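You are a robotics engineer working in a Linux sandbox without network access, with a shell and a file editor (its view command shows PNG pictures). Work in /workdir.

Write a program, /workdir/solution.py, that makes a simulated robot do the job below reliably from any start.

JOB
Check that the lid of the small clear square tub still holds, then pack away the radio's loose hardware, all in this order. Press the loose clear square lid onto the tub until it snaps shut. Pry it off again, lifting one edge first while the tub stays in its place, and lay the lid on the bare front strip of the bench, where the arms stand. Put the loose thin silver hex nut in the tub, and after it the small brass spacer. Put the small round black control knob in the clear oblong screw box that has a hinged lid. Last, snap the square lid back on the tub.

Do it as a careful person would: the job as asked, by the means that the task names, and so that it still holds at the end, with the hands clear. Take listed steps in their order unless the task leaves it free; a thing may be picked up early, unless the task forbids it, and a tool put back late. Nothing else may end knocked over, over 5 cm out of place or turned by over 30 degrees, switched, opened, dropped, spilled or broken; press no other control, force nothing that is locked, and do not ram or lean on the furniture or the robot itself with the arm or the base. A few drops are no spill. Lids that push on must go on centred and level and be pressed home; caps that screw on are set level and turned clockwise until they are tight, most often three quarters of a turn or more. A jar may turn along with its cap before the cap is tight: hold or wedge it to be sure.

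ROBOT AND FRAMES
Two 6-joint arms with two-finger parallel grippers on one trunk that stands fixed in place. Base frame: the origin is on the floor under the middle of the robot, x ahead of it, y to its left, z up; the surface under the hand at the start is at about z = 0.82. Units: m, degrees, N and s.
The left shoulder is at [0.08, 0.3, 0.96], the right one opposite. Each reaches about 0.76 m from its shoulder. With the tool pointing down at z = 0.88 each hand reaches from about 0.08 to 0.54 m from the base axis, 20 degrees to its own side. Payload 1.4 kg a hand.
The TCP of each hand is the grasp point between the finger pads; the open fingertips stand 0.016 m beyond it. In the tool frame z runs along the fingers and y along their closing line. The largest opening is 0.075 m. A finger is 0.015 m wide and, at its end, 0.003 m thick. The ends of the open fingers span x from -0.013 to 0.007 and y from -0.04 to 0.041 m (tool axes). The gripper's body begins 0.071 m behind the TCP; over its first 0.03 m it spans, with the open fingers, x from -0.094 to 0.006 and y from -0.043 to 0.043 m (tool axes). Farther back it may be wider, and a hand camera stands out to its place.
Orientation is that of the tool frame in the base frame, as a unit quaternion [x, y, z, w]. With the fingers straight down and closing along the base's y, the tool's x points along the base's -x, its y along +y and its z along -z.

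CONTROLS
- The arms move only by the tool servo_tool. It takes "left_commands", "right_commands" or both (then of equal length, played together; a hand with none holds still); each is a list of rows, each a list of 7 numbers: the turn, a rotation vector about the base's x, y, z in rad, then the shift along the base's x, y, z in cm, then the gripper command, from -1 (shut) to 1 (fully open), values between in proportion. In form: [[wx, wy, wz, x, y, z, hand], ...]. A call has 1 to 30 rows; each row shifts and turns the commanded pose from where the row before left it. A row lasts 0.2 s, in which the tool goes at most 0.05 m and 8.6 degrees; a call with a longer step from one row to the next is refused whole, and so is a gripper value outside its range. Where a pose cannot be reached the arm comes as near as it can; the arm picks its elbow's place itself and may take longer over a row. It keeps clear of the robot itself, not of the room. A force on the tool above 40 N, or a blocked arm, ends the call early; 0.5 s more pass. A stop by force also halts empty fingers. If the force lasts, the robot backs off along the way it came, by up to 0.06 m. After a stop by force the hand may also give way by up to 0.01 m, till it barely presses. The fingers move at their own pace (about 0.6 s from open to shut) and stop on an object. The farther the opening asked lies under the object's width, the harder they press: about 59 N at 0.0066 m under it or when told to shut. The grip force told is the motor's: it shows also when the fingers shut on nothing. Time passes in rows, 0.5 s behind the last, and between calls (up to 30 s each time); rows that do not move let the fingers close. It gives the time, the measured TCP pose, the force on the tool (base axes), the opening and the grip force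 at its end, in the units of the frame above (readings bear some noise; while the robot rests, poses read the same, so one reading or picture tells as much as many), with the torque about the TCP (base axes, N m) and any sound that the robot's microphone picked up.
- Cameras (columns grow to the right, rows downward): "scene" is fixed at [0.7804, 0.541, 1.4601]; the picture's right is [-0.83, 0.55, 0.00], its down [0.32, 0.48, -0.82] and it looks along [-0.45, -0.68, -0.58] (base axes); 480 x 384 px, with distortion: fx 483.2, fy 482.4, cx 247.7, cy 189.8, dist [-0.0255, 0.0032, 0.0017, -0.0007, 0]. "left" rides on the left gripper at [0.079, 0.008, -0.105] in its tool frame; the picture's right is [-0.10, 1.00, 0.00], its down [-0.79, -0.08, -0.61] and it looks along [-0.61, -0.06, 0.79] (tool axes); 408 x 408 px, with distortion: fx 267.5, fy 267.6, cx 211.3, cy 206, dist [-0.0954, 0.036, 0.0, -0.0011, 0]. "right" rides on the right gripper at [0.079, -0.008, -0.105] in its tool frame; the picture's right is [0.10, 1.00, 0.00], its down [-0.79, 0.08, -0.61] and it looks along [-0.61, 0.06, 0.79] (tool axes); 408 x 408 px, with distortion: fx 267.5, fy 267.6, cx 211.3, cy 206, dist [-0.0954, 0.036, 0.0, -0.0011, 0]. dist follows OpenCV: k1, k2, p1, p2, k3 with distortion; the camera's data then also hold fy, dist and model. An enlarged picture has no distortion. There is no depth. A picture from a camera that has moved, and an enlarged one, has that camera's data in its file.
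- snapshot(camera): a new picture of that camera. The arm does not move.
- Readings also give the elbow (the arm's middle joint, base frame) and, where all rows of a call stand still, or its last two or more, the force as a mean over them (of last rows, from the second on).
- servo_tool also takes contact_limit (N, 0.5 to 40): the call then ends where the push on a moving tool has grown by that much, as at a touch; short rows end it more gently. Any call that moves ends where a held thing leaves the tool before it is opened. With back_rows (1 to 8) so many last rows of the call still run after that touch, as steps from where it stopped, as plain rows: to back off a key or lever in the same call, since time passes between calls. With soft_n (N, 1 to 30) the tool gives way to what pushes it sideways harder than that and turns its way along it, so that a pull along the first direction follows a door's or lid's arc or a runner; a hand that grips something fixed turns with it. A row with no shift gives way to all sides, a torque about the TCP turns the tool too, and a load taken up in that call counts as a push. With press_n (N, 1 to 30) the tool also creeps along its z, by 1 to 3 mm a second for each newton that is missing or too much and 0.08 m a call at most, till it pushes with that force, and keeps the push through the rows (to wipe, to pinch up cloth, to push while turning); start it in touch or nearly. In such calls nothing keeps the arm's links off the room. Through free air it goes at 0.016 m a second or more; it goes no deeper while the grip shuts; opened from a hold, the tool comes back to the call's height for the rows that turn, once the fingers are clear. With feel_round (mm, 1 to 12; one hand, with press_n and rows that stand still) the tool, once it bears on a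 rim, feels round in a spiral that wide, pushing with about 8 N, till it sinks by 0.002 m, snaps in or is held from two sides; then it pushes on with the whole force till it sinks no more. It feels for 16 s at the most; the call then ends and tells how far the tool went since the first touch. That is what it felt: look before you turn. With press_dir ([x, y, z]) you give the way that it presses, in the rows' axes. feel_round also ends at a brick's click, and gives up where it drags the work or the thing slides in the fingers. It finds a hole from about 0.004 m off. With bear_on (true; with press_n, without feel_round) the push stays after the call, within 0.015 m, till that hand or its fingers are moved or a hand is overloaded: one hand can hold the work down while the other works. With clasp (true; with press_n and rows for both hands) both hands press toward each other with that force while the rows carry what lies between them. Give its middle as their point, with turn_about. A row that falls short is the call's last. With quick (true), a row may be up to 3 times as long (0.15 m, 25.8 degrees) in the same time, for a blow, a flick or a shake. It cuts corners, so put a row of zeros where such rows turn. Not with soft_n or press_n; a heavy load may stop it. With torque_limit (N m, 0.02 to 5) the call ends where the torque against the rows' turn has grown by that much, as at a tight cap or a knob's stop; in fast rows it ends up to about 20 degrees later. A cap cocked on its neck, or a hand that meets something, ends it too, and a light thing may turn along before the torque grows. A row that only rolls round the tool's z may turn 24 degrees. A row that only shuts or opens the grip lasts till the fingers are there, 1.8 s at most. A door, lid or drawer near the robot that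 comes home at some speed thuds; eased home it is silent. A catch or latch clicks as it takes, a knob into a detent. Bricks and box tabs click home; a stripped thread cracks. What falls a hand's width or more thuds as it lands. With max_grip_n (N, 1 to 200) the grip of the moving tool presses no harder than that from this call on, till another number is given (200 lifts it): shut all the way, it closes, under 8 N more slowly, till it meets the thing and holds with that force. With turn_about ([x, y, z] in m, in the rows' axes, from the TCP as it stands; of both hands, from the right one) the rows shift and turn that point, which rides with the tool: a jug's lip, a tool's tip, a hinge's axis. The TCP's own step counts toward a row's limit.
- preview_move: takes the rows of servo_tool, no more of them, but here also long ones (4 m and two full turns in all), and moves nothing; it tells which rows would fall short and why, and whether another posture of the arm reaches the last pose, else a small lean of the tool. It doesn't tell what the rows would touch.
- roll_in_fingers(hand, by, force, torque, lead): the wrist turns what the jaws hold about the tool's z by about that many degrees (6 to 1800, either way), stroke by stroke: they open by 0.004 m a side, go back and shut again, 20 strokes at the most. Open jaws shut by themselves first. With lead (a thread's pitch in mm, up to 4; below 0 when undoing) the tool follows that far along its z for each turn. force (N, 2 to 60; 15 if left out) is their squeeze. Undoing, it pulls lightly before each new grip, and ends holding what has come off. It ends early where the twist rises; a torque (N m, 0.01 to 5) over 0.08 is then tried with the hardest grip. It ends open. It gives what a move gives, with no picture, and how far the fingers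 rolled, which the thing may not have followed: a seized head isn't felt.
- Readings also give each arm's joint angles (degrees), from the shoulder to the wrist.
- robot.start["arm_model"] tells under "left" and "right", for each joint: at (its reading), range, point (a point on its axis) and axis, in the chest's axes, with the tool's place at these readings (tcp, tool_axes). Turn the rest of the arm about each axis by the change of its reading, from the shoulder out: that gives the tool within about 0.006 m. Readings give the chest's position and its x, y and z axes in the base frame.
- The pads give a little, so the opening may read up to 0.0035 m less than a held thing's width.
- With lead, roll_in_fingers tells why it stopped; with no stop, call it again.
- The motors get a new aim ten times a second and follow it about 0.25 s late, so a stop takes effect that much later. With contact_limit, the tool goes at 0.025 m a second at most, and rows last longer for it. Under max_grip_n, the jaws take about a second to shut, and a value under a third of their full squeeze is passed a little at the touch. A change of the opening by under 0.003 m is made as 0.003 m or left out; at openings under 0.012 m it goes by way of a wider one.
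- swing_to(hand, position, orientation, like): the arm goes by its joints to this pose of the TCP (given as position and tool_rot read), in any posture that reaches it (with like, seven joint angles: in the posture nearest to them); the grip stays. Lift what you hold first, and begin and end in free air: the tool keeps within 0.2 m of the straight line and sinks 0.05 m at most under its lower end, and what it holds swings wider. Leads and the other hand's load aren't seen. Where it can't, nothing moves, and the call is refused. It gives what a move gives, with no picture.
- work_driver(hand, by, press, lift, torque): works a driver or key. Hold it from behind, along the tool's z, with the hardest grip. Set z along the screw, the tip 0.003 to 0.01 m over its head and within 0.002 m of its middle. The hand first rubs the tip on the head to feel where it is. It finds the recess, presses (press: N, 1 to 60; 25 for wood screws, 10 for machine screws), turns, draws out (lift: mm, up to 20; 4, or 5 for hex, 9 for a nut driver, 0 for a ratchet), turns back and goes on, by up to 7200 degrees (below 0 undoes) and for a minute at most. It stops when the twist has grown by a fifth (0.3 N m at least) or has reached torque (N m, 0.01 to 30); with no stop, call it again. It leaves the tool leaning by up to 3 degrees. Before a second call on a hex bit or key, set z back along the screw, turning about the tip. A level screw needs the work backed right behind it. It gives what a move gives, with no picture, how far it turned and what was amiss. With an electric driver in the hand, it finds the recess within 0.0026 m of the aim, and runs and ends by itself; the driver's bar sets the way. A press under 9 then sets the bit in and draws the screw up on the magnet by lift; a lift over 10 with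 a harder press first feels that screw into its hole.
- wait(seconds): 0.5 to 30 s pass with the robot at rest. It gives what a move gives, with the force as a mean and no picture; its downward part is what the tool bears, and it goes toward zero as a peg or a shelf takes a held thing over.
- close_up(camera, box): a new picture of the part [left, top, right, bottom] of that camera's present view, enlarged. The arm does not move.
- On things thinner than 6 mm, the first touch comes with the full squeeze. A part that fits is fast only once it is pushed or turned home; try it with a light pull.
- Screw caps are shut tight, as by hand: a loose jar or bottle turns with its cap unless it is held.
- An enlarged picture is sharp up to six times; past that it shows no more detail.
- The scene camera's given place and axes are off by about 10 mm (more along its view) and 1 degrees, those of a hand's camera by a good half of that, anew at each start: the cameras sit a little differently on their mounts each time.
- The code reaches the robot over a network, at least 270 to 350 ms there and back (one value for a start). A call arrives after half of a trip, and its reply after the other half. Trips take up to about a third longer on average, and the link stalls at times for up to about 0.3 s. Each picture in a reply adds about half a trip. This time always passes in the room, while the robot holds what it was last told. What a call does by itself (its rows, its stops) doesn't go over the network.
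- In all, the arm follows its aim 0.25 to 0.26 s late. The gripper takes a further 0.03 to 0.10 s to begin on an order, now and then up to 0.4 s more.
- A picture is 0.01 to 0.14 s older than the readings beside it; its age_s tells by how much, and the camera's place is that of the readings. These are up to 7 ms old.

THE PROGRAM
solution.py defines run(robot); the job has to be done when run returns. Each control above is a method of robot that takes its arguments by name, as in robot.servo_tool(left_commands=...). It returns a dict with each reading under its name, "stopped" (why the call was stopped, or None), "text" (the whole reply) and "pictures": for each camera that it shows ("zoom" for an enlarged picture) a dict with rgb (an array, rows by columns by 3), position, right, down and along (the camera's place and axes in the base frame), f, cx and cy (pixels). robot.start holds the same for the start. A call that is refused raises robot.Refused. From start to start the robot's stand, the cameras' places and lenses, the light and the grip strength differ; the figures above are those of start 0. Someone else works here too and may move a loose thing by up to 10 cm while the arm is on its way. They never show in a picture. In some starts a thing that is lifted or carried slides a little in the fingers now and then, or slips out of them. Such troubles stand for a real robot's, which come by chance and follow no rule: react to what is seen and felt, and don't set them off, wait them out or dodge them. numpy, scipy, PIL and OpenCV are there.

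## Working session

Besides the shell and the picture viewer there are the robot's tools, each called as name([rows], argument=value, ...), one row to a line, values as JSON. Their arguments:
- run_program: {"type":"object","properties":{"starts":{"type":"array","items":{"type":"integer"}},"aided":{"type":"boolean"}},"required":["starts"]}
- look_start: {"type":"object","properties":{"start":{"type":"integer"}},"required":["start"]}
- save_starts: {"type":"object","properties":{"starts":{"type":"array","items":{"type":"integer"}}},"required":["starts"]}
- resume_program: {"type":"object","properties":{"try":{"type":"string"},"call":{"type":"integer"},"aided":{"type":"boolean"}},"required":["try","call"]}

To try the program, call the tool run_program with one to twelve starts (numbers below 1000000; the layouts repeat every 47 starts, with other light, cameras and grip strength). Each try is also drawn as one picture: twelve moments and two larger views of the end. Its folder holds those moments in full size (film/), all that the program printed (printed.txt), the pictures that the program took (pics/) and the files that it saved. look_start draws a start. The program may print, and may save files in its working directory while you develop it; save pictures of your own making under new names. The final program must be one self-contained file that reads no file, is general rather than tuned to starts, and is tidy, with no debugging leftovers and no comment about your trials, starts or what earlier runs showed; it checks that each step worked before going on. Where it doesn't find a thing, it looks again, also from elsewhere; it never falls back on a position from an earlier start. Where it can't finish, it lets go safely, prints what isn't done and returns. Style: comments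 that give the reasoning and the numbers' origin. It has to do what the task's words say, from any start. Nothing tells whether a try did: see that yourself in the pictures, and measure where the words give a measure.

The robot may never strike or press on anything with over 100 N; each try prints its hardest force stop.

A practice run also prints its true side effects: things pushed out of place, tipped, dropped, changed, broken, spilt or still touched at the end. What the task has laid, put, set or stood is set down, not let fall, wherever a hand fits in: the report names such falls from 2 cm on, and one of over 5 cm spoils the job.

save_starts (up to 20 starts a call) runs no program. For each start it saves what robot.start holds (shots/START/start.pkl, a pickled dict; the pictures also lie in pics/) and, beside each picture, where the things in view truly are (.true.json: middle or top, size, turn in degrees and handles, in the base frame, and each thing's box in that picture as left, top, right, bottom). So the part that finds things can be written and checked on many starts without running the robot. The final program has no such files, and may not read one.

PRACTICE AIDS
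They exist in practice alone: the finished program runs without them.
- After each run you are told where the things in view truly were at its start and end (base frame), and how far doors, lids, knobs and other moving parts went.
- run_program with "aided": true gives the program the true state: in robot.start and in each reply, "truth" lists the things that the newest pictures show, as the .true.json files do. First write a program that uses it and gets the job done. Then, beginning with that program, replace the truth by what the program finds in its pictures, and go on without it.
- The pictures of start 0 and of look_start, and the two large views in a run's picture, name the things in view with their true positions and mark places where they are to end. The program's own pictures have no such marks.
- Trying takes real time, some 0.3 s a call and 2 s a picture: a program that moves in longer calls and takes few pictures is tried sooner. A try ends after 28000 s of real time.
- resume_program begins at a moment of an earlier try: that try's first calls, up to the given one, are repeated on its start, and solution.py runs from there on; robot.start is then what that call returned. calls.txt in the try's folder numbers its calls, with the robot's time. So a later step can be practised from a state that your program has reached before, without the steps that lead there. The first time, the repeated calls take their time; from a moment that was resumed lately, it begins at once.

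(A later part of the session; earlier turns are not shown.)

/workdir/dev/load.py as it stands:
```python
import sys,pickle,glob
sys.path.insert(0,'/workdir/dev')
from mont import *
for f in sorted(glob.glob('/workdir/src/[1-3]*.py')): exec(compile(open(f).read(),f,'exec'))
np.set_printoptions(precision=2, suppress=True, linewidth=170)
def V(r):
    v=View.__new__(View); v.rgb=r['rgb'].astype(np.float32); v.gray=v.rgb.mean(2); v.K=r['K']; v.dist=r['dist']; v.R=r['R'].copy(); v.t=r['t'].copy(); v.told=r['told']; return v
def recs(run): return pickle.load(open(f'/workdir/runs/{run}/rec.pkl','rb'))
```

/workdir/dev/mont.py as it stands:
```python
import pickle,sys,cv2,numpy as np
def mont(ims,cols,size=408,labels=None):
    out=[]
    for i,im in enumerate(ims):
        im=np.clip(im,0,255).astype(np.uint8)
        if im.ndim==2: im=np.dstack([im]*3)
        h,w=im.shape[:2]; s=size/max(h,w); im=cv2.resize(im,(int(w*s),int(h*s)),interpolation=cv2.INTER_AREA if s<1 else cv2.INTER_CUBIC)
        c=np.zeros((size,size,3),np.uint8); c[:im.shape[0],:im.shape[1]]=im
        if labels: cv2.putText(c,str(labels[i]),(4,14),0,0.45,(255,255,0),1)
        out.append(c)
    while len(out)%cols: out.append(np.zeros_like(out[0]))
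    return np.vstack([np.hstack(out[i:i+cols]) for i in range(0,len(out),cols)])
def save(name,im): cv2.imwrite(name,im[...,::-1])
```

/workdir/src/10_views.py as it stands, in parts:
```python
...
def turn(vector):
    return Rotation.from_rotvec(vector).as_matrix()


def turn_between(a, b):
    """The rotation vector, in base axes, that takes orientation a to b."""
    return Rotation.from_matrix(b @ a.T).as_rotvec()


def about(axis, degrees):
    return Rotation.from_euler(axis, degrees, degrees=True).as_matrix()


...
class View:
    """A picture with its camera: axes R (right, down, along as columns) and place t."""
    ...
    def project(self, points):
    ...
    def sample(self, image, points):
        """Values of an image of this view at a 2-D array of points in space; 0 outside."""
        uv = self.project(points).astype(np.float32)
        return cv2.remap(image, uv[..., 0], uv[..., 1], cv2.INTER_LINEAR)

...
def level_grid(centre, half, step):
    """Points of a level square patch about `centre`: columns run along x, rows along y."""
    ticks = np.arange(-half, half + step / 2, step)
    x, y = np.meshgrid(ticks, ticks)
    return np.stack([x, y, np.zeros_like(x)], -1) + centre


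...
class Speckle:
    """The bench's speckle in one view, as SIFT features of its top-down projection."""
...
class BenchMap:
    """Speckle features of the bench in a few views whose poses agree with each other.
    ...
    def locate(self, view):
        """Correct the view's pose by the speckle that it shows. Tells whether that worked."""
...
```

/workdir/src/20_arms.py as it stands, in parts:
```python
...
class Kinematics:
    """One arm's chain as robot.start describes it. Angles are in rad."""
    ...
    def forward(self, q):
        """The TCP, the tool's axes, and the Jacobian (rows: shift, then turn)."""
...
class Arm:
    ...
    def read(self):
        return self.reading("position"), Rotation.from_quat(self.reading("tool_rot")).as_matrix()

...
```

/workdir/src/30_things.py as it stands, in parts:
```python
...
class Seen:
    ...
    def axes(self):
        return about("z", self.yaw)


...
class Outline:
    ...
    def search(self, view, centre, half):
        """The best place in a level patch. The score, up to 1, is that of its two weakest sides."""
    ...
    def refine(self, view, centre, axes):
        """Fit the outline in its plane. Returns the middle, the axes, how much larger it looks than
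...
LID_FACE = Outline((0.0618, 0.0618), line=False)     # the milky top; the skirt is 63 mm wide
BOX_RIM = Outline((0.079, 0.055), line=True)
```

View /workdir/m0.png

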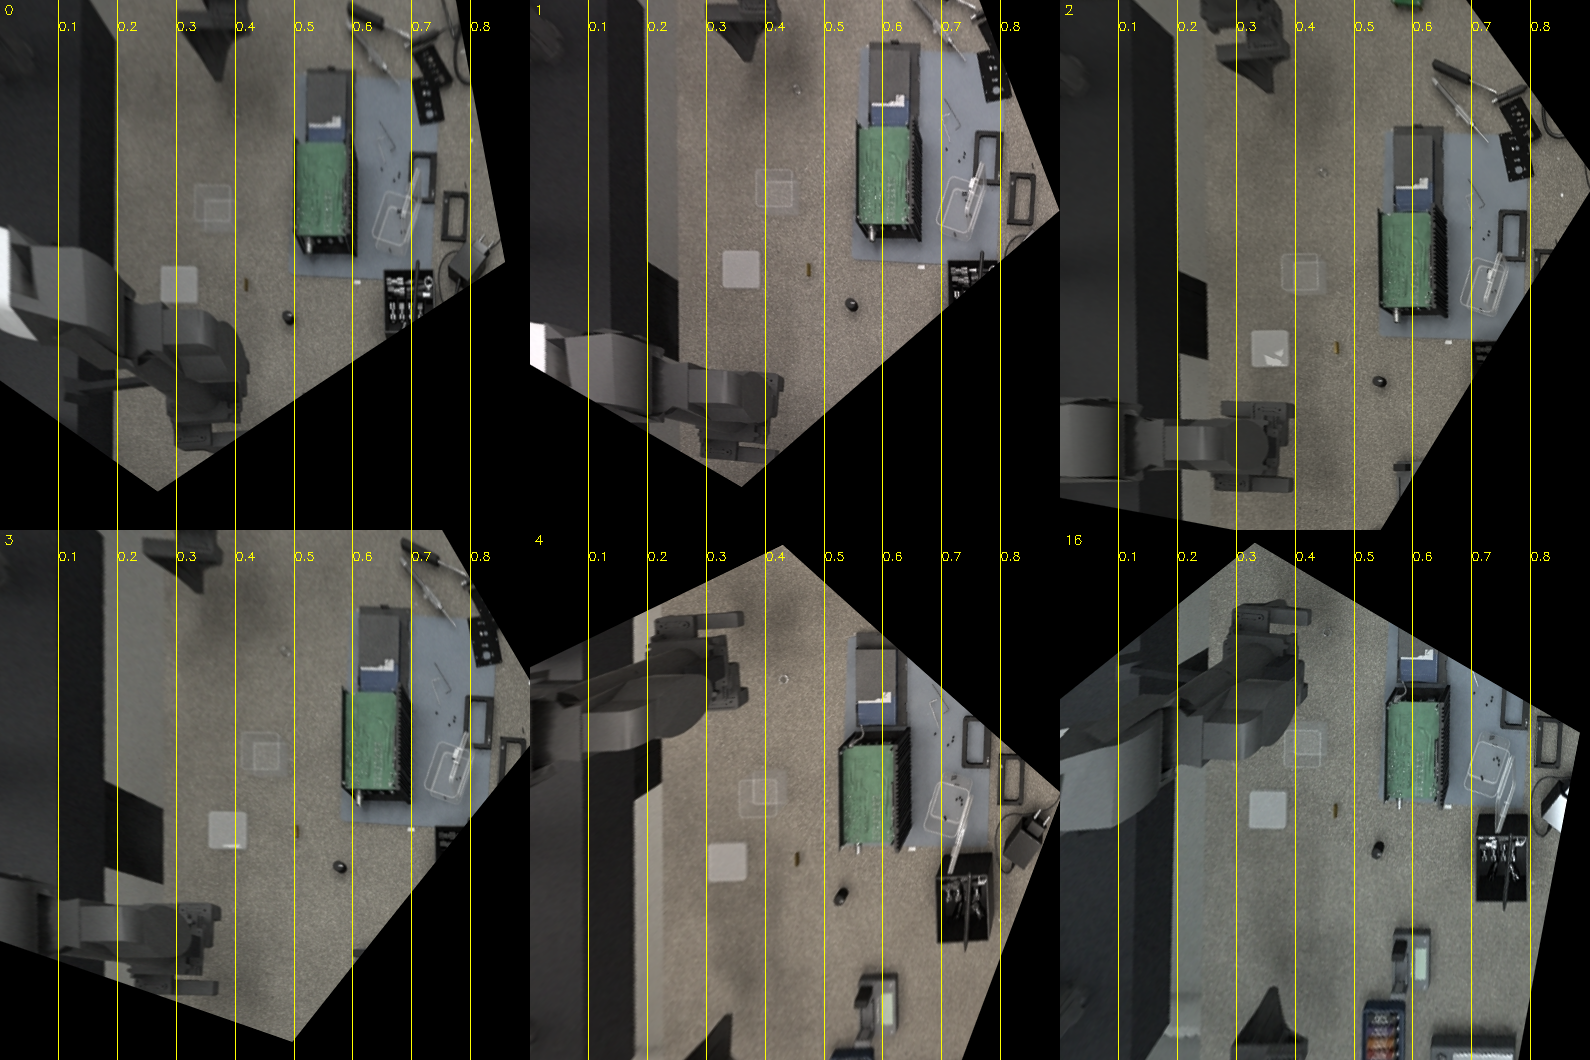

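```bash
cd /workdir && cat > dev/reach2.py <<'E'
exec(open('/workdir/dev/load.py').read())
d=recs('011_start24'); K={n:Kinematics(d['model'][n],np.array([0,0,.96])) for n in('left','right')}
def hull(gap):
    P=[]
    for s in (-1,1):
        g=gap/2
        for z,x0,th in [(16,-6,2),(7,-13,4),(-4,-23,6),(-15,-33,10),(-25,-43,14),(-36,-53,19),(-52,-80,26),(-62,-80,26)]:
            for x in np.linspace(x0,6,4): P+= [(x,s*g,z),(x,s*(g+th),z)]
        for x in np.linspace(-94,6,8):
            for z in (-64,-87): P.append((x,s*max(45,g+33),z))
    for y in np.linspace(-45,45,6):
        for x in (-94,6): P.append((x,y,-68))
    for z in (-100,-130,-160,-190):
        for a in np.arange(0,6.28,0.5): P.append((-44+30*np.cos(a),30*np.sin(a),z))
    for x in (70,100):
        for y in (-20,20):
            for z in (-100,-130): P.append((x,y,z))
    return np.array(P)/1e3
H=hull(21)
def sdbox(P,c,h,yaw):
    d=np.abs((P-c)@about('z',yaw))-h
    return np.linalg.norm(np.maximum(d,0),axis=1)+np.minimum(d.max(1),0)
Rb=about('z',-72)
for dx,dy in [(-.05,-.05),(0,-.05),(0,0),(0,.05),(.05,0)]:
 box=np.array([.723+dx,-.014+dy,.834]); rad=np.array([.61+dx,-.044+dy,.845])
 for model,kz in (('true',.012),('true',.017),('generic',.017)):
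  res=[]
  for h in ('left','right'):
    C=K[h]; lim=np.c_[C.low,C.high]+np.radians([[4,-4],[4,-4],[9,-4],[4,-4],[4,-4],[4,-4]])
    def parts(q):
        p,R,_=C.forward(q); P=H@R.T+p; k=p+R@[0,0,kz]; kb=(k-box)@Rb
        walls=np.min([sdbox(P,box+Rb@c,hh,-72) for c,hh in [([0,.0275,0],[.0405,.001,.0125]),([0,-.0275,0],[.0405,.001,.0125]),([.0395,0,0],[.001,.0285,.0125]),([-.0395,0,0],[.001,.0285,.0125]),([0,.038,.042],[.0405,.006,.03])]],axis=0)
        if model=='true': o=sdbox(P,rad,[.091,.0475,.0235],-90).min()-.008
        else: o=np.maximum(P[:,2]-.876,.012-sdbox(P,box,[.0405,.0285,1],-72)).min()
        return k,kb,R,np.r_[o,walls.min()-.005,P[:,2].min()-.829,.0385-.0085-.006-abs(kb[0]),.0265-.0085-.006-abs(kb[1])]
    for roll in (-90,0,90):
        az=np.degrees(np.arctan2(abs(box[1]-(.3 if h=='left' else -.3)),box[0]-.06))
        s=minimize(lambda q:parts(q)[0][2]*10,np.radians([az,60,35,30,90,roll]),bounds=lim,constraints={'type':'ineq','fun':lambda q:parts(q)[3]*10},method='SLSQP',options={'maxiter':80})
        if parts(s.x)[3].min()>-5e-4:
            k,kb,R,c=parts(s.x); res.append((k[2],f"{h} fall {k[2]*1e3-823-8:.0f} q {np.degrees(s.x).round()} kb {(kb*1e3).round()} tilt {np.degrees(np.arccos(-R[2,2])):.0f} head {np.degrees(np.arctan2(R[1,2],R[0,2])):.0f} c {(c*1e3).round()}"))
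  res.sort(); print(dx,dy,model,kz,res[0][1] if res else None,'| next',[r[1][:14] for r in res[1:]],flush=True)
E
time python3 dev/reach2.py
```

```text
-0.05 -0.05 true 0.012 left fall 14 q [30. 75. 29. 22. 87. -4.] kb [-12.   1.  11.] tilt 54 head -33 c [-0.  0.  0. 12. 11.] | next ['right fall 16 ', 'right fall 20 ']
-0.05 -0.05 true 0.017 left fall 11 q [ 29.  77.  24.  28.  86. -11.] kb [-16.   3.   8.] tilt 52 head -35 c [0. 0. 6. 8. 9.] | next ['right fall 15 ', 'left fall 20 q', 'left fall 21 q']
-0.05 -0.05 generic 0.017 right fall 15 q [ 20.  74.  24.  46.  68. -78.] kb [-17.  12.  12.] tilt 42 head 55 c [-0.  0.  8.  7.  0.] | next ['right fall 16 ', 'right fall 26 ', 'left fall 28 q', 'left fall 32 q', 'left fall 35 q']
0 -0.05 true 0.012 right fall 21 q [ 18.  75.  24.  38.  79. -85.] kb [24. -6. 18.] tilt 43 head 34 c [-0.  0. 11.  0.  6.] | next ['right fall 22 ', 'right fall 26 ', 'left fall 28 q', 'left fall 32 q', 'left fall 39 q']
0 -0.05 true 0.017 right fall 17 q [ 19.  76.  24.  38.  81. -85.] kb [24. -2. 14.] tilt 43 head 32 c [-0.  0. 11. -0. 10.] | next ['right fall 22 ', 'right fall 22 ', 'left fall 28 q', 'left fall 35 q']
0 -0.05 generic 0.017 right fall 32 q [17. 75. 24. 31. 99. 58.] kb [20.  8. 29.] tilt 51 head 5 c [-0.  9. 24.  4.  4.] | next ['right fall 33 ', 'left fall 40 q', 'left fall 41 q', 'left fall 42 q']
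0 0 true 0.012 left fall 24 q [23. 76. 27. 22. 84. -4.] kb [-24.  -9.  21.] tilt 56 head -30 c [-0.  1.  6. -0.  3.] | next ['right fall 26 ', 'left fall 27 q', 'right fall 27 ', 'left fall 32 q']
0 0 true 0.017 left fall 20 q [23. 77. 24. 24. 84. -3.] kb [-22.  -6.  17.] tilt 55 head -30 c [0. 0. 6. 2. 6.] | next ['right fall 22 ', 'right fall 23 ', 'left fall 25 q', 'left fall 26 q', 'right fall 64 ']
0 0 generic 0.017 left fall 34 q [ 26.  76.  24.  30.  82. -84.] kb [-13.  -1.  31.] tilt 50 head -37 c [-0. 11. 26. 11. 11.] | next ['right fall 35 ', 'right fall 35 ', 'left fall 35 q', 'left fall 37 q']
0 0.05 true 0.012 left fall 28 q [ 21.  75.  24.  30.  88. -19.] kb [-22.  -4.  25.] tilt 51 head -24 c [ 2.  5. 20.  2.  8.] | next ['right fall 33 ', 'right fall 33 ', 'right fall 84 ']
0 0.05 true 0.017 left fall 19 q [ 20.  76.  24.  34.  78. -83.] kb [-18.  12.  16.] tilt 47 head -37 c [-0. -0. 12.  6.  0.] | next ['left fall 23 q', 'right fall 30 ', 'right fall 30 ']
0 0.05 generic 0.017 left fall 29 q [ 22.  74.  24.  37.  79. -72.] kb [-13.  -5.  26.] tilt 46 head -37 c [-0.  7. 22. 11.  7.] | next ['left fall 35 q', 'right fall 40 ', 'right fall 40 ', 'right fall 43 ']
0.05 0 true 0.012 right fall 46 q [ 20.  80.  24.  17. 102.  97.] kb [ 24. -12.  43.] tilt 59 head 6 c [-0. 15. 35. -0. -0.] | next ['right fall 46 ', 'left fall 46 q', 'right fall 47 ', 'left fall 47 q', 'left fall 54 q']
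0.05 0 true 0.017 right fall 42 q [ 19.  79.  24.  20. 101.  98.] kb [ 24. -12.  39.] tilt 58 head 7 c [-0. 12. 34. -0. -0.] | next ['right fall 42 ', 'right fall 42 ', 'left fall 43 q', 'left fall 47 q']
0.05 0 generic 0.017 right fall 46 q [19. 79. 24. 18. 98. 95.] kb [ 22. -11.  43.] tilt 59 head 9 c [ 0. 17. 38.  2.  1.] | next ['left fall 46 q', 'left fall 46 q', 'left fall 46 q', 'right fall 46 ', 'right fall 47 ']
real	0m31.362s
user	0m31.358s
sys	0m0.072s
```

```bash
cd /workdir && python3 - <<'E'
exec(open('/workdir/dev/load.py').read())
ims=[];L=[]
for s in (0,12,16,24):
    d=recs(f'011_start{s}'); B=BenchMap(); B.frames=[Speckle(V(r)) for r in d['rec'] if r['tag']=='survey']
    R={r['tag']:r for r in d['rec']}; off=d['off'].copy(); off[2]=0
    b=V(R['scene_bench']); ok=B.locate(b); print(s,ok,(b.t-R['scene_bench']['t'])*1e3,np.degrees(turn_between(R['scene_bench']['R'],b.R)))
    v=V(R['scene_radio']); v.R,v.t=b.R,b.t
    x=V(R['scene_box']); x.R,x.t=b.R,b.t
    X=np.array([.723,-.014,.846])+off; S=BOX_RIM.search(x,X,.03); c,A,gr,sh=BOX_RIM.refine(x,S.centre,S.axes()); print('  box',(c-X)*1e3,np.degrees(np.arctan2(A[1,0],A[0,0])),gr,sh)
    g=level_grid(np.array([.65,-.03,.864])+off,.13,.000325); im=v.sample(v.rgb,g).copy()*1.3
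    px=lambda x,y:(int((x-.52)/.000325),int((y+.16)/.000325))
    cv2.rectangle(im,px(.5625,-.135),px(.6575,.047),(255,255,0),1); cv2.line(im,px(.55,.03),px(.67,.03),(255,0,0),1)
    ims.append(im);L.append(s)
save('m0.png',mont(ims,2,801,L))
E
```

```text
0 True [-3.08 11.31  8.45] [-0.47 -0.28  0.42]
  box [3.78 3.91 0.  ] 108.84199148163518 0.01935111921239842 1.0
12 True [-0.88 24.76 12.17] [-0.7  -0.02 -0.85]
  box [3.46 1.3  0.  ] 108.20355486880234 0.02554490570823365 0.9
16 True [-0.06  3.79 11.68] [-0.55  0.38 -0.65]
  box [6.75 2.49 0.  ] 108.51741492169306 0.028483913228272477 0.85
24 True [-3.61 -5.09  3.87] [ 0.35 -0.52  0.58]
  box [1.94 3.98 0.  ] 108.89477513117728 0.023187990554177675 0.8
```

View /workdir/m0.png

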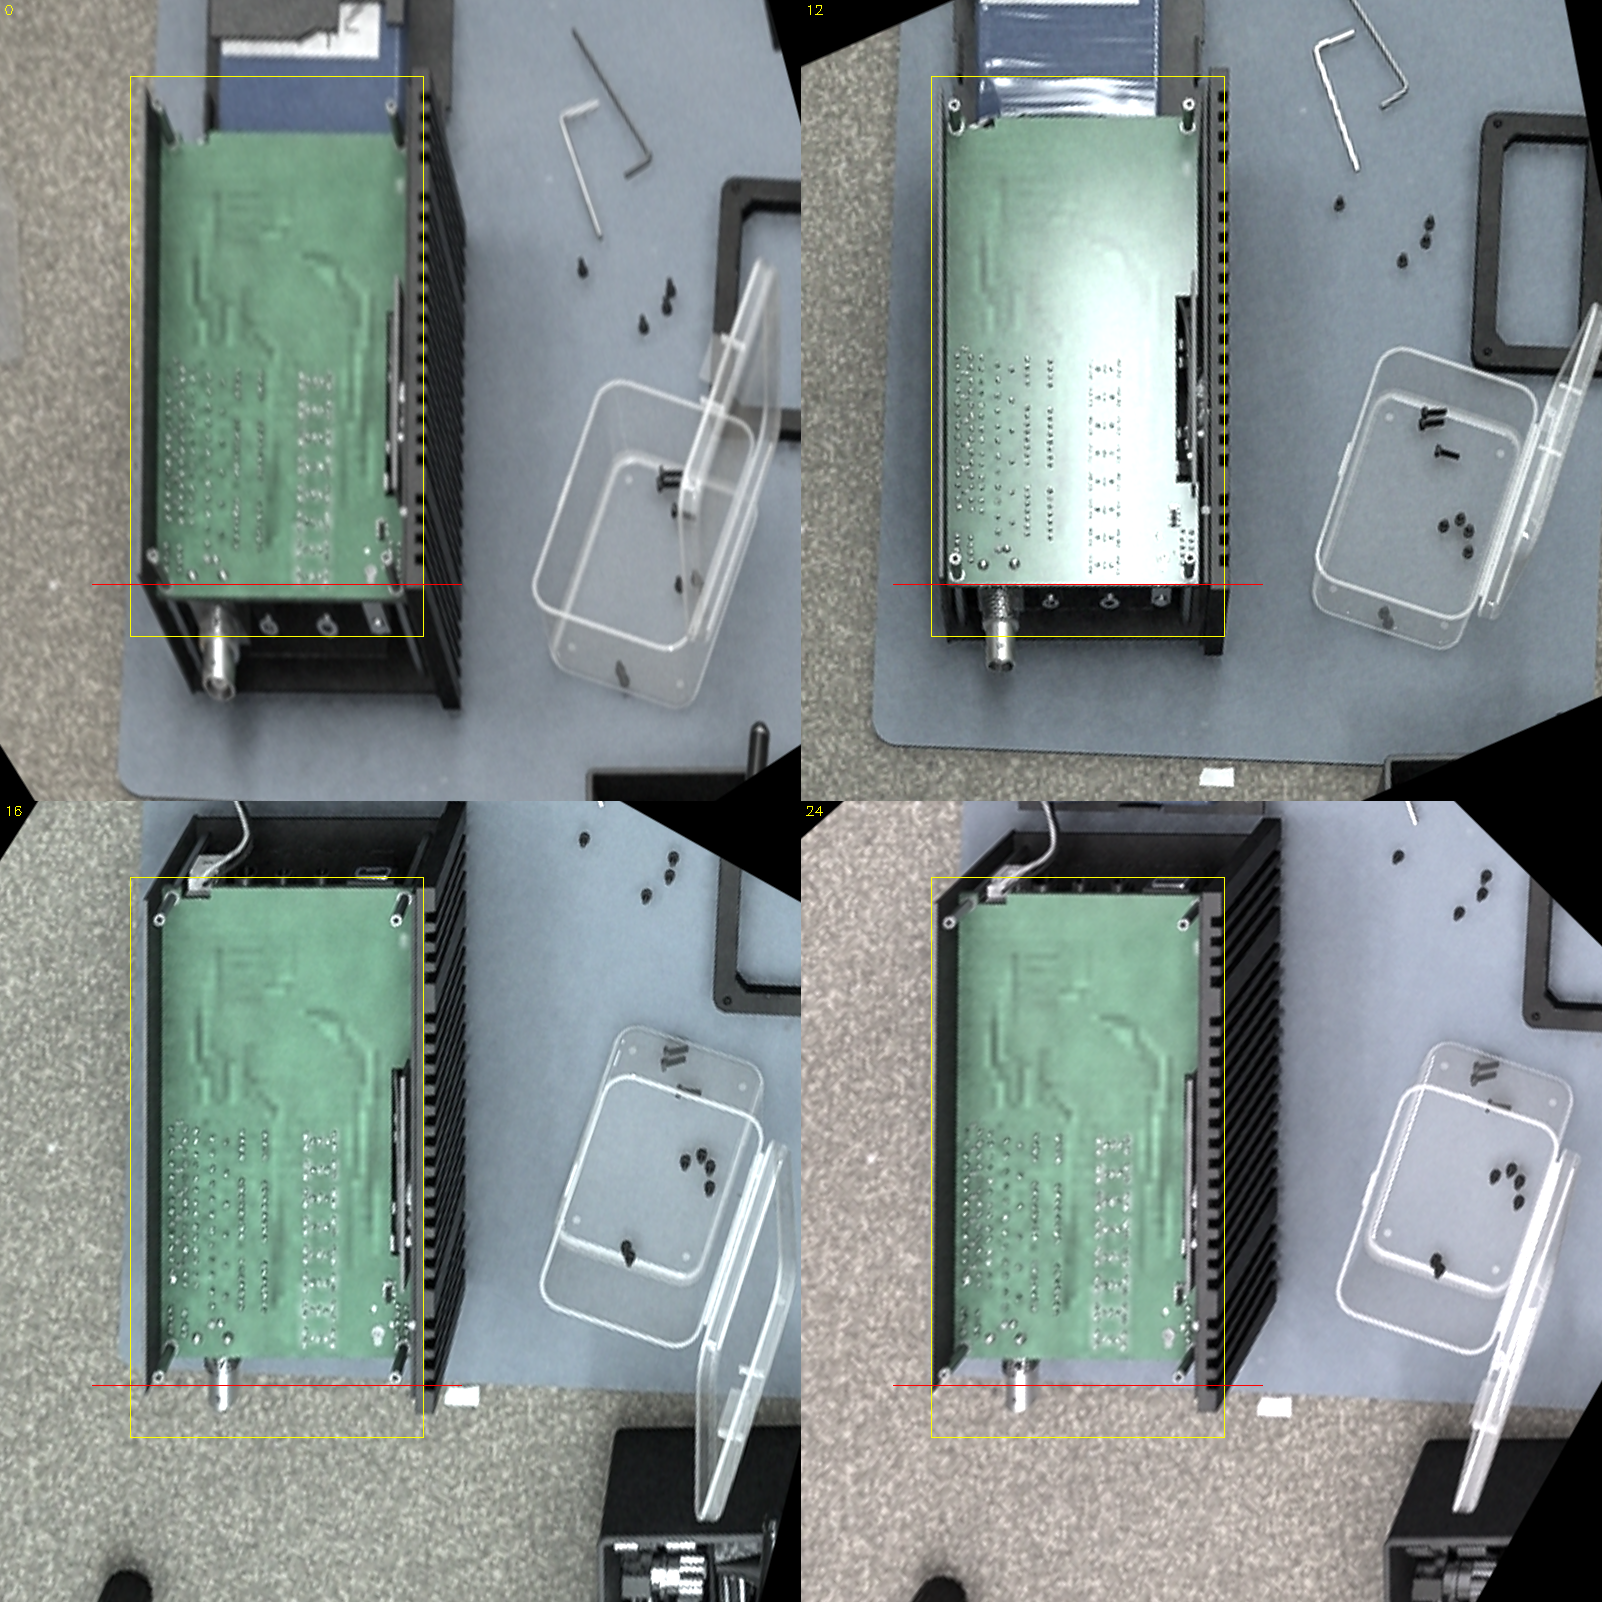

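```bash
cd /workdir && sed -i 's/BOX_RIM = Outline((0.079, 0.055)/BOX_RIM = Outline((0.080, 0.056)/' src/30_things.py && python3 - <<'E'
s=open('dev/reach2.py').read()
s=s.replace("for model,kz in (('true',.012),('true',.017),('generic',.017)):","for model,kz in (('true',.010),('true',.016)):")
s=s.replace("o=sdbox(P,rad,[.091,.0475,.0235],-90).min()-.008","o=min(sdbox(P,rad+[0,-.0075,0],[.0835,.0475,.0235],-90).min(),sdbox(P,rad+[-.023,.08,0],[.011,.008,.012],-90).min(),sdbox(P,rad+[.14,.177,-.003],[.06,.042,.023],-90).min())-.008")
s=s.replace("for roll in (-90,0,90):","for roll in ((-90,-50,0,50,90) if h=='left' else (-80,90)):")
open('dev/reach2.py','w').write(s)
E
time python3 dev/reach2.py
```

```text
-0.05 -0.05 true 0.01 right fall 10 q [18. 74. 24. 51. 95. 99.] kb [13.  4.  7.] tilt 31 head 7 c [ 4. -0.  0. 11.  8.] | next ['left fall 15 q', 'left fall 15 q', 'left fall 16 q', 'left fall 20 q', 'right fall 30 ']
-0.05 -0.05 true 0.016 left fall 12 q [30. 77. 24. 27. 91. -5.] kb [-15.   4.   9.] tilt 52 head -29 c [0. 0. 5. 9. 8.] | next ['left fall 12 q', 'left fall 17 q', 'left fall 18 q']
0 -0.05 true 0.01 right fall 23 q [ 14.  78.  24.  29.  62. -78.] kb [24. 12. 20.] tilt 55 head 49 c [-0.  1. 10.  0.  0.] | next ['right fall 25 ', 'left fall 28 q', 'left fall 32 q', 'left fall 37 q', 'left fall 37 q']
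0 -0.05 true 0.016 left fall 24 q [ 26.  80.  24.  15.  74. -48.] kb [-24.   7.  21.] tilt 62 head -44 c [ 0.  0.  0. -0.  5.] | next ['right fall 28 ', 'left fall 29 q', 'left fall 30 q']
0 0 true 0.01 left fall 26 q [ 24.  78.  24.  21.  87. -17.] kb [-24.   3.  23.] tilt 58 head -28 c [-0.  4. -0. -0.  9.] | next ['left fall 26 q', 'right fall 27 ', 'right fall 28 ', 'left fall 33 q']
0 0 true 0.016 left fall 21 q [ 24.  78.  24.  21.  87. -16.] kb [-24.   8.  18.] tilt 57 head -27 c [-0.  0.  0.  0.  4.] | next ['right fall 23 ', 'left fall 24 q', 'right fall 25 ', 'left fall 26 q']
0 0.05 true 0.01 left fall 22 q [21. 76. 24. 29. 92. -6.] kb [-24.  -3.  19.] tilt 52 head -19 c [-0.  0. 13. -0.  9.] | next ['left fall 25 q', 'left fall 25 q', 'right fall 34 ', 'right fall 36 ']
0 0.05 true 0.016 left fall 12 q [ 19.  77.  24.  26.  82. -11.] kb [-15.   3.   9.] tilt 53 head -29 c [ 0. -0.  3.  9.  9.] | next ['left fall 19 q', 'left fall 23 q', 'right fall 30 ', 'right fall 31 ', 'left fall 108 ']
0.05 0 true 0.01 left fall 43 q [ 19.  83.  24.   3.  64. -56.] kb [-24.  -4.  40.] tilt 72 head -47 c [ 0. 12.  0. -0.  8.] | next ['right fall 48 ', 'left fall 48 q', 'right fall 48 ', 'left fall 48 q', 'left fall 48 q', 'left fall 48 q']
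0.05 0 true 0.016 right fall 43 q [ 20.  79.  24.  19. 101.  99.] kb [ 24. -12.  40.] tilt 58 head 6 c [ 0. 13. 34. -0. -0.] | next ['right fall 43 ', 'left fall 44 q', 'left fall 45 q', 'left fall 45 q', 'left fall 53 q']
real	0m28.904s
user	0m28.957s
sys	0m0.092s
```

```bash
cd /workdir && cat > dev/reach3.py <<'E'
s=open('/workdir/dev/reach2.py').read(); exec(s[:s.index('for dx,dy')])
from scipy.optimize import differential_evolution
def fkv(C,Q):
    R=np.tile(np.eye(3),(len(Q),1,1)); t=np.zeros((len(Q),3))
    for j in range(6):
        S=turn(C.axes[j]*(Q[:,j]-C.at[j])[:,None]); t=t+np.einsum('nij,nj->ni',R,C.points[j]-S@C.points[j]); R=R@S
    return R@C.tcp+t,R@C.tool
def sd(P,c,h,yaw):
    d=np.abs((P-c)@about('z',yaw))-h
    return (np.linalg.norm(np.maximum(d,0),axis=-1)+np.minimum(d.max(-1),0)).min(-1)
dx,dy=.05,0
box=np.array([.723+dx,-.014+dy,.834]); rad=np.array([.61+dx,-.044+dy,.845])
for h,rr in (('left',(-114,-40)),('left',(-40,40)),('left',(40,114)),('right',(-114,114))):
  for kk,elb,mg in (((0,0,.014),9,.008),((0,0,.014),3,.005)):
    C=K[h]; lim=np.radians([(5,35),(65,100),(15+elb,45),(-30,50),(45,135),rr])
    def parts(Q):
        p,R=fkv(C,Q); P=np.einsum('nij,mj->nmi',R,H)+p[:,None]; k=p+R@kk; kb=(k-box)@Rb
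        walls=np.min([sd(P,box+Rb@c,hh,-72) for c,hh in [([0,.0275,0],[.0405,.001,.0125]),([0,-.0275,0],[.0405,.001,.0125]),([.0395,0,0],[.001,.0285,.0125]),([-.0395,0,0],[.001,.0285,.0125]),([0,.038,.042],[.0405,.006,.03])]],axis=0)
        return k,kb,R,np.c_[sd(P,rad+[0,-.0075,0],[.0835,.0475,.0235],-90)-mg,sd(P,rad+[-.023,.08,0],[.011,.008,.012],-90)-mg,sd(P,rad+[.14,.177,-.003],[.06,.042,.023],-90)-mg,walls-.005,P[...,2].min(1)-.829,.0385-.0085-.006-abs(kb[:,0]),.0265-.0085-.006-abs(kb[:,1])]
    def f(Q):
        k,_,_,c=parts(Q.T); return k[:,2]+8*np.maximum(-c,0).sum(1)
    r=differential_evolution(f,lim,vectorized=True,updating='deferred',popsize=15,maxiter=150,tol=1e-5,polish=False,seed=1)
    k,kb,R,c=[a[0] for a in parts(r.x[None])]
    print(f"{h} {elb} {mg} fall {k[2]*1e3-823-8:.0f} q {np.degrees(r.x).round()} kb {(kb*1e3).round()} tilt {np.degrees(np.arccos(-R[2,2])):.0f} head {np.degrees(np.arctan2(R[1,2],R[0,2])):.0f} x {R[:,0]} c {(c*1e3).round()}",flush=True)
E
time python3 dev/reach3.py
```

```text
left 9 0.008 fall 41 q [ 19.  82.  25.   5.  62. -58.] kb [-24.  -5.  38.] tilt 71 head -49 x [ 0.41  0.65 -0.65] c [ 0. 24.  6. 11.  1.  0.  7.]
left 3 0.005 fall 37 q [ 20.  84.  19.  10.  65. -58.] kb [-24.  -5.  34.] tilt 69 head -46 x [ 0.37  0.68 -0.63] c [ 0. 24. 16.  7.  2.  0.  7.]
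left 9 0.008 fall 47 q [ 23.  80.  24.   7.  81. -35.] kb [-24.  -8.  44.] tilt 69 head -32 x [ 0.02  0.61 -0.8 ] c [ 0. 23. 39. 17.  1.  0.  4.]
left 3 0.005 fall 43 q [ 23.  83.  18.  11.  84. -35.] kb [-23.  -9.  40.] tilt 68 head -30 x [-0.01  0.63 -0.78] c [ 0. 23. 42. 14.  0.  1.  3.]
left 9 0.008 fall 45 q [ 21.  80.  24.  19.  97. 108.] kb [-24. -10.  42.] tilt 57 head -13 x [-0.1  -0.98  0.19] c [-0. 24. 35. 14. 34.  0.  2.]
left 3 0.005 fall 30 q [18. 87. 20.  5. 83. 81.] kb [-22.   0.  27.] tilt 68 head -25 x [-0.46 -0.88 -0.11] c [ 0. 17.  8.  0. 19.  2. 12.]
right 9 0.008 fall 45 q [ 19.  80.  24.  18. 100.  96.] kb [ 22. -12.  42.] tilt 59 head 8 x [-0.14  0.99  0.  ] c [ 0. 53. 98. 15. 35.  2.  0.]
right 3 0.005 fall 41 q [ 21.  82.  19.  21.  79. -93.] kb [ 20. -12.  38.] tilt 59 head 34 x [ 0.53 -0.85 -0.05] c [ 0. 32. 95. 12. 31.  4.  0.]
real	0m22.643s
user	0m20.177s
sys	0m2.617s
```

```bash
cd /workdir && python3 - <<'E'
exec(open('/workdir/dev/load.py').read())
import json
ims=[];L=[]
for s in (0,12,16,24):
    d=recs(f'011_start{s}'); X=d['off']*[1,1,0]+[.445,-.22,.822]
    for i,r in enumerate(d['rec']):
        if r['tag']=='survey':
            v=V(r); u=v.project(X)
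            if 10<u[0]<398 and 10<u[1]<200: ims.append(v.sample(v.rgb,level_grid(X,.025,.0004))*1.4);L.append(f'{s} {i}')
for s in range(49):
    st=pickle.load(open(f'shots/{s}/start.pkl','rb')); v=View(st['pictures']['right'])
    T={t['name']:t for t in json.load(open(f'shots/{s}/pics/000_right.true.json'))['things']}
    if 'thin hex nut' in T:
        b=T['thin hex nut']['box']; u=np.array([[(b[0]+b[2])/2,(b[1]+b[3])/2]]); n=cv2.undistortPoints(u[None],v.K,v.dist)[0,0]; ray=v.R@[*n,1]; X=v.t+ray*(.822-v.t[2])/ray[2]
        ims.append(v.sample(v.rgb,level_grid(X,.025,.0004))*1.4);L.append(f's{s}')
save('m0.png',mont(ims,10,160,L))
E
```

```text
Traceback (most recent call last):
  File "<stdin>", line 14, in <module>
KeyError: 'box'
```

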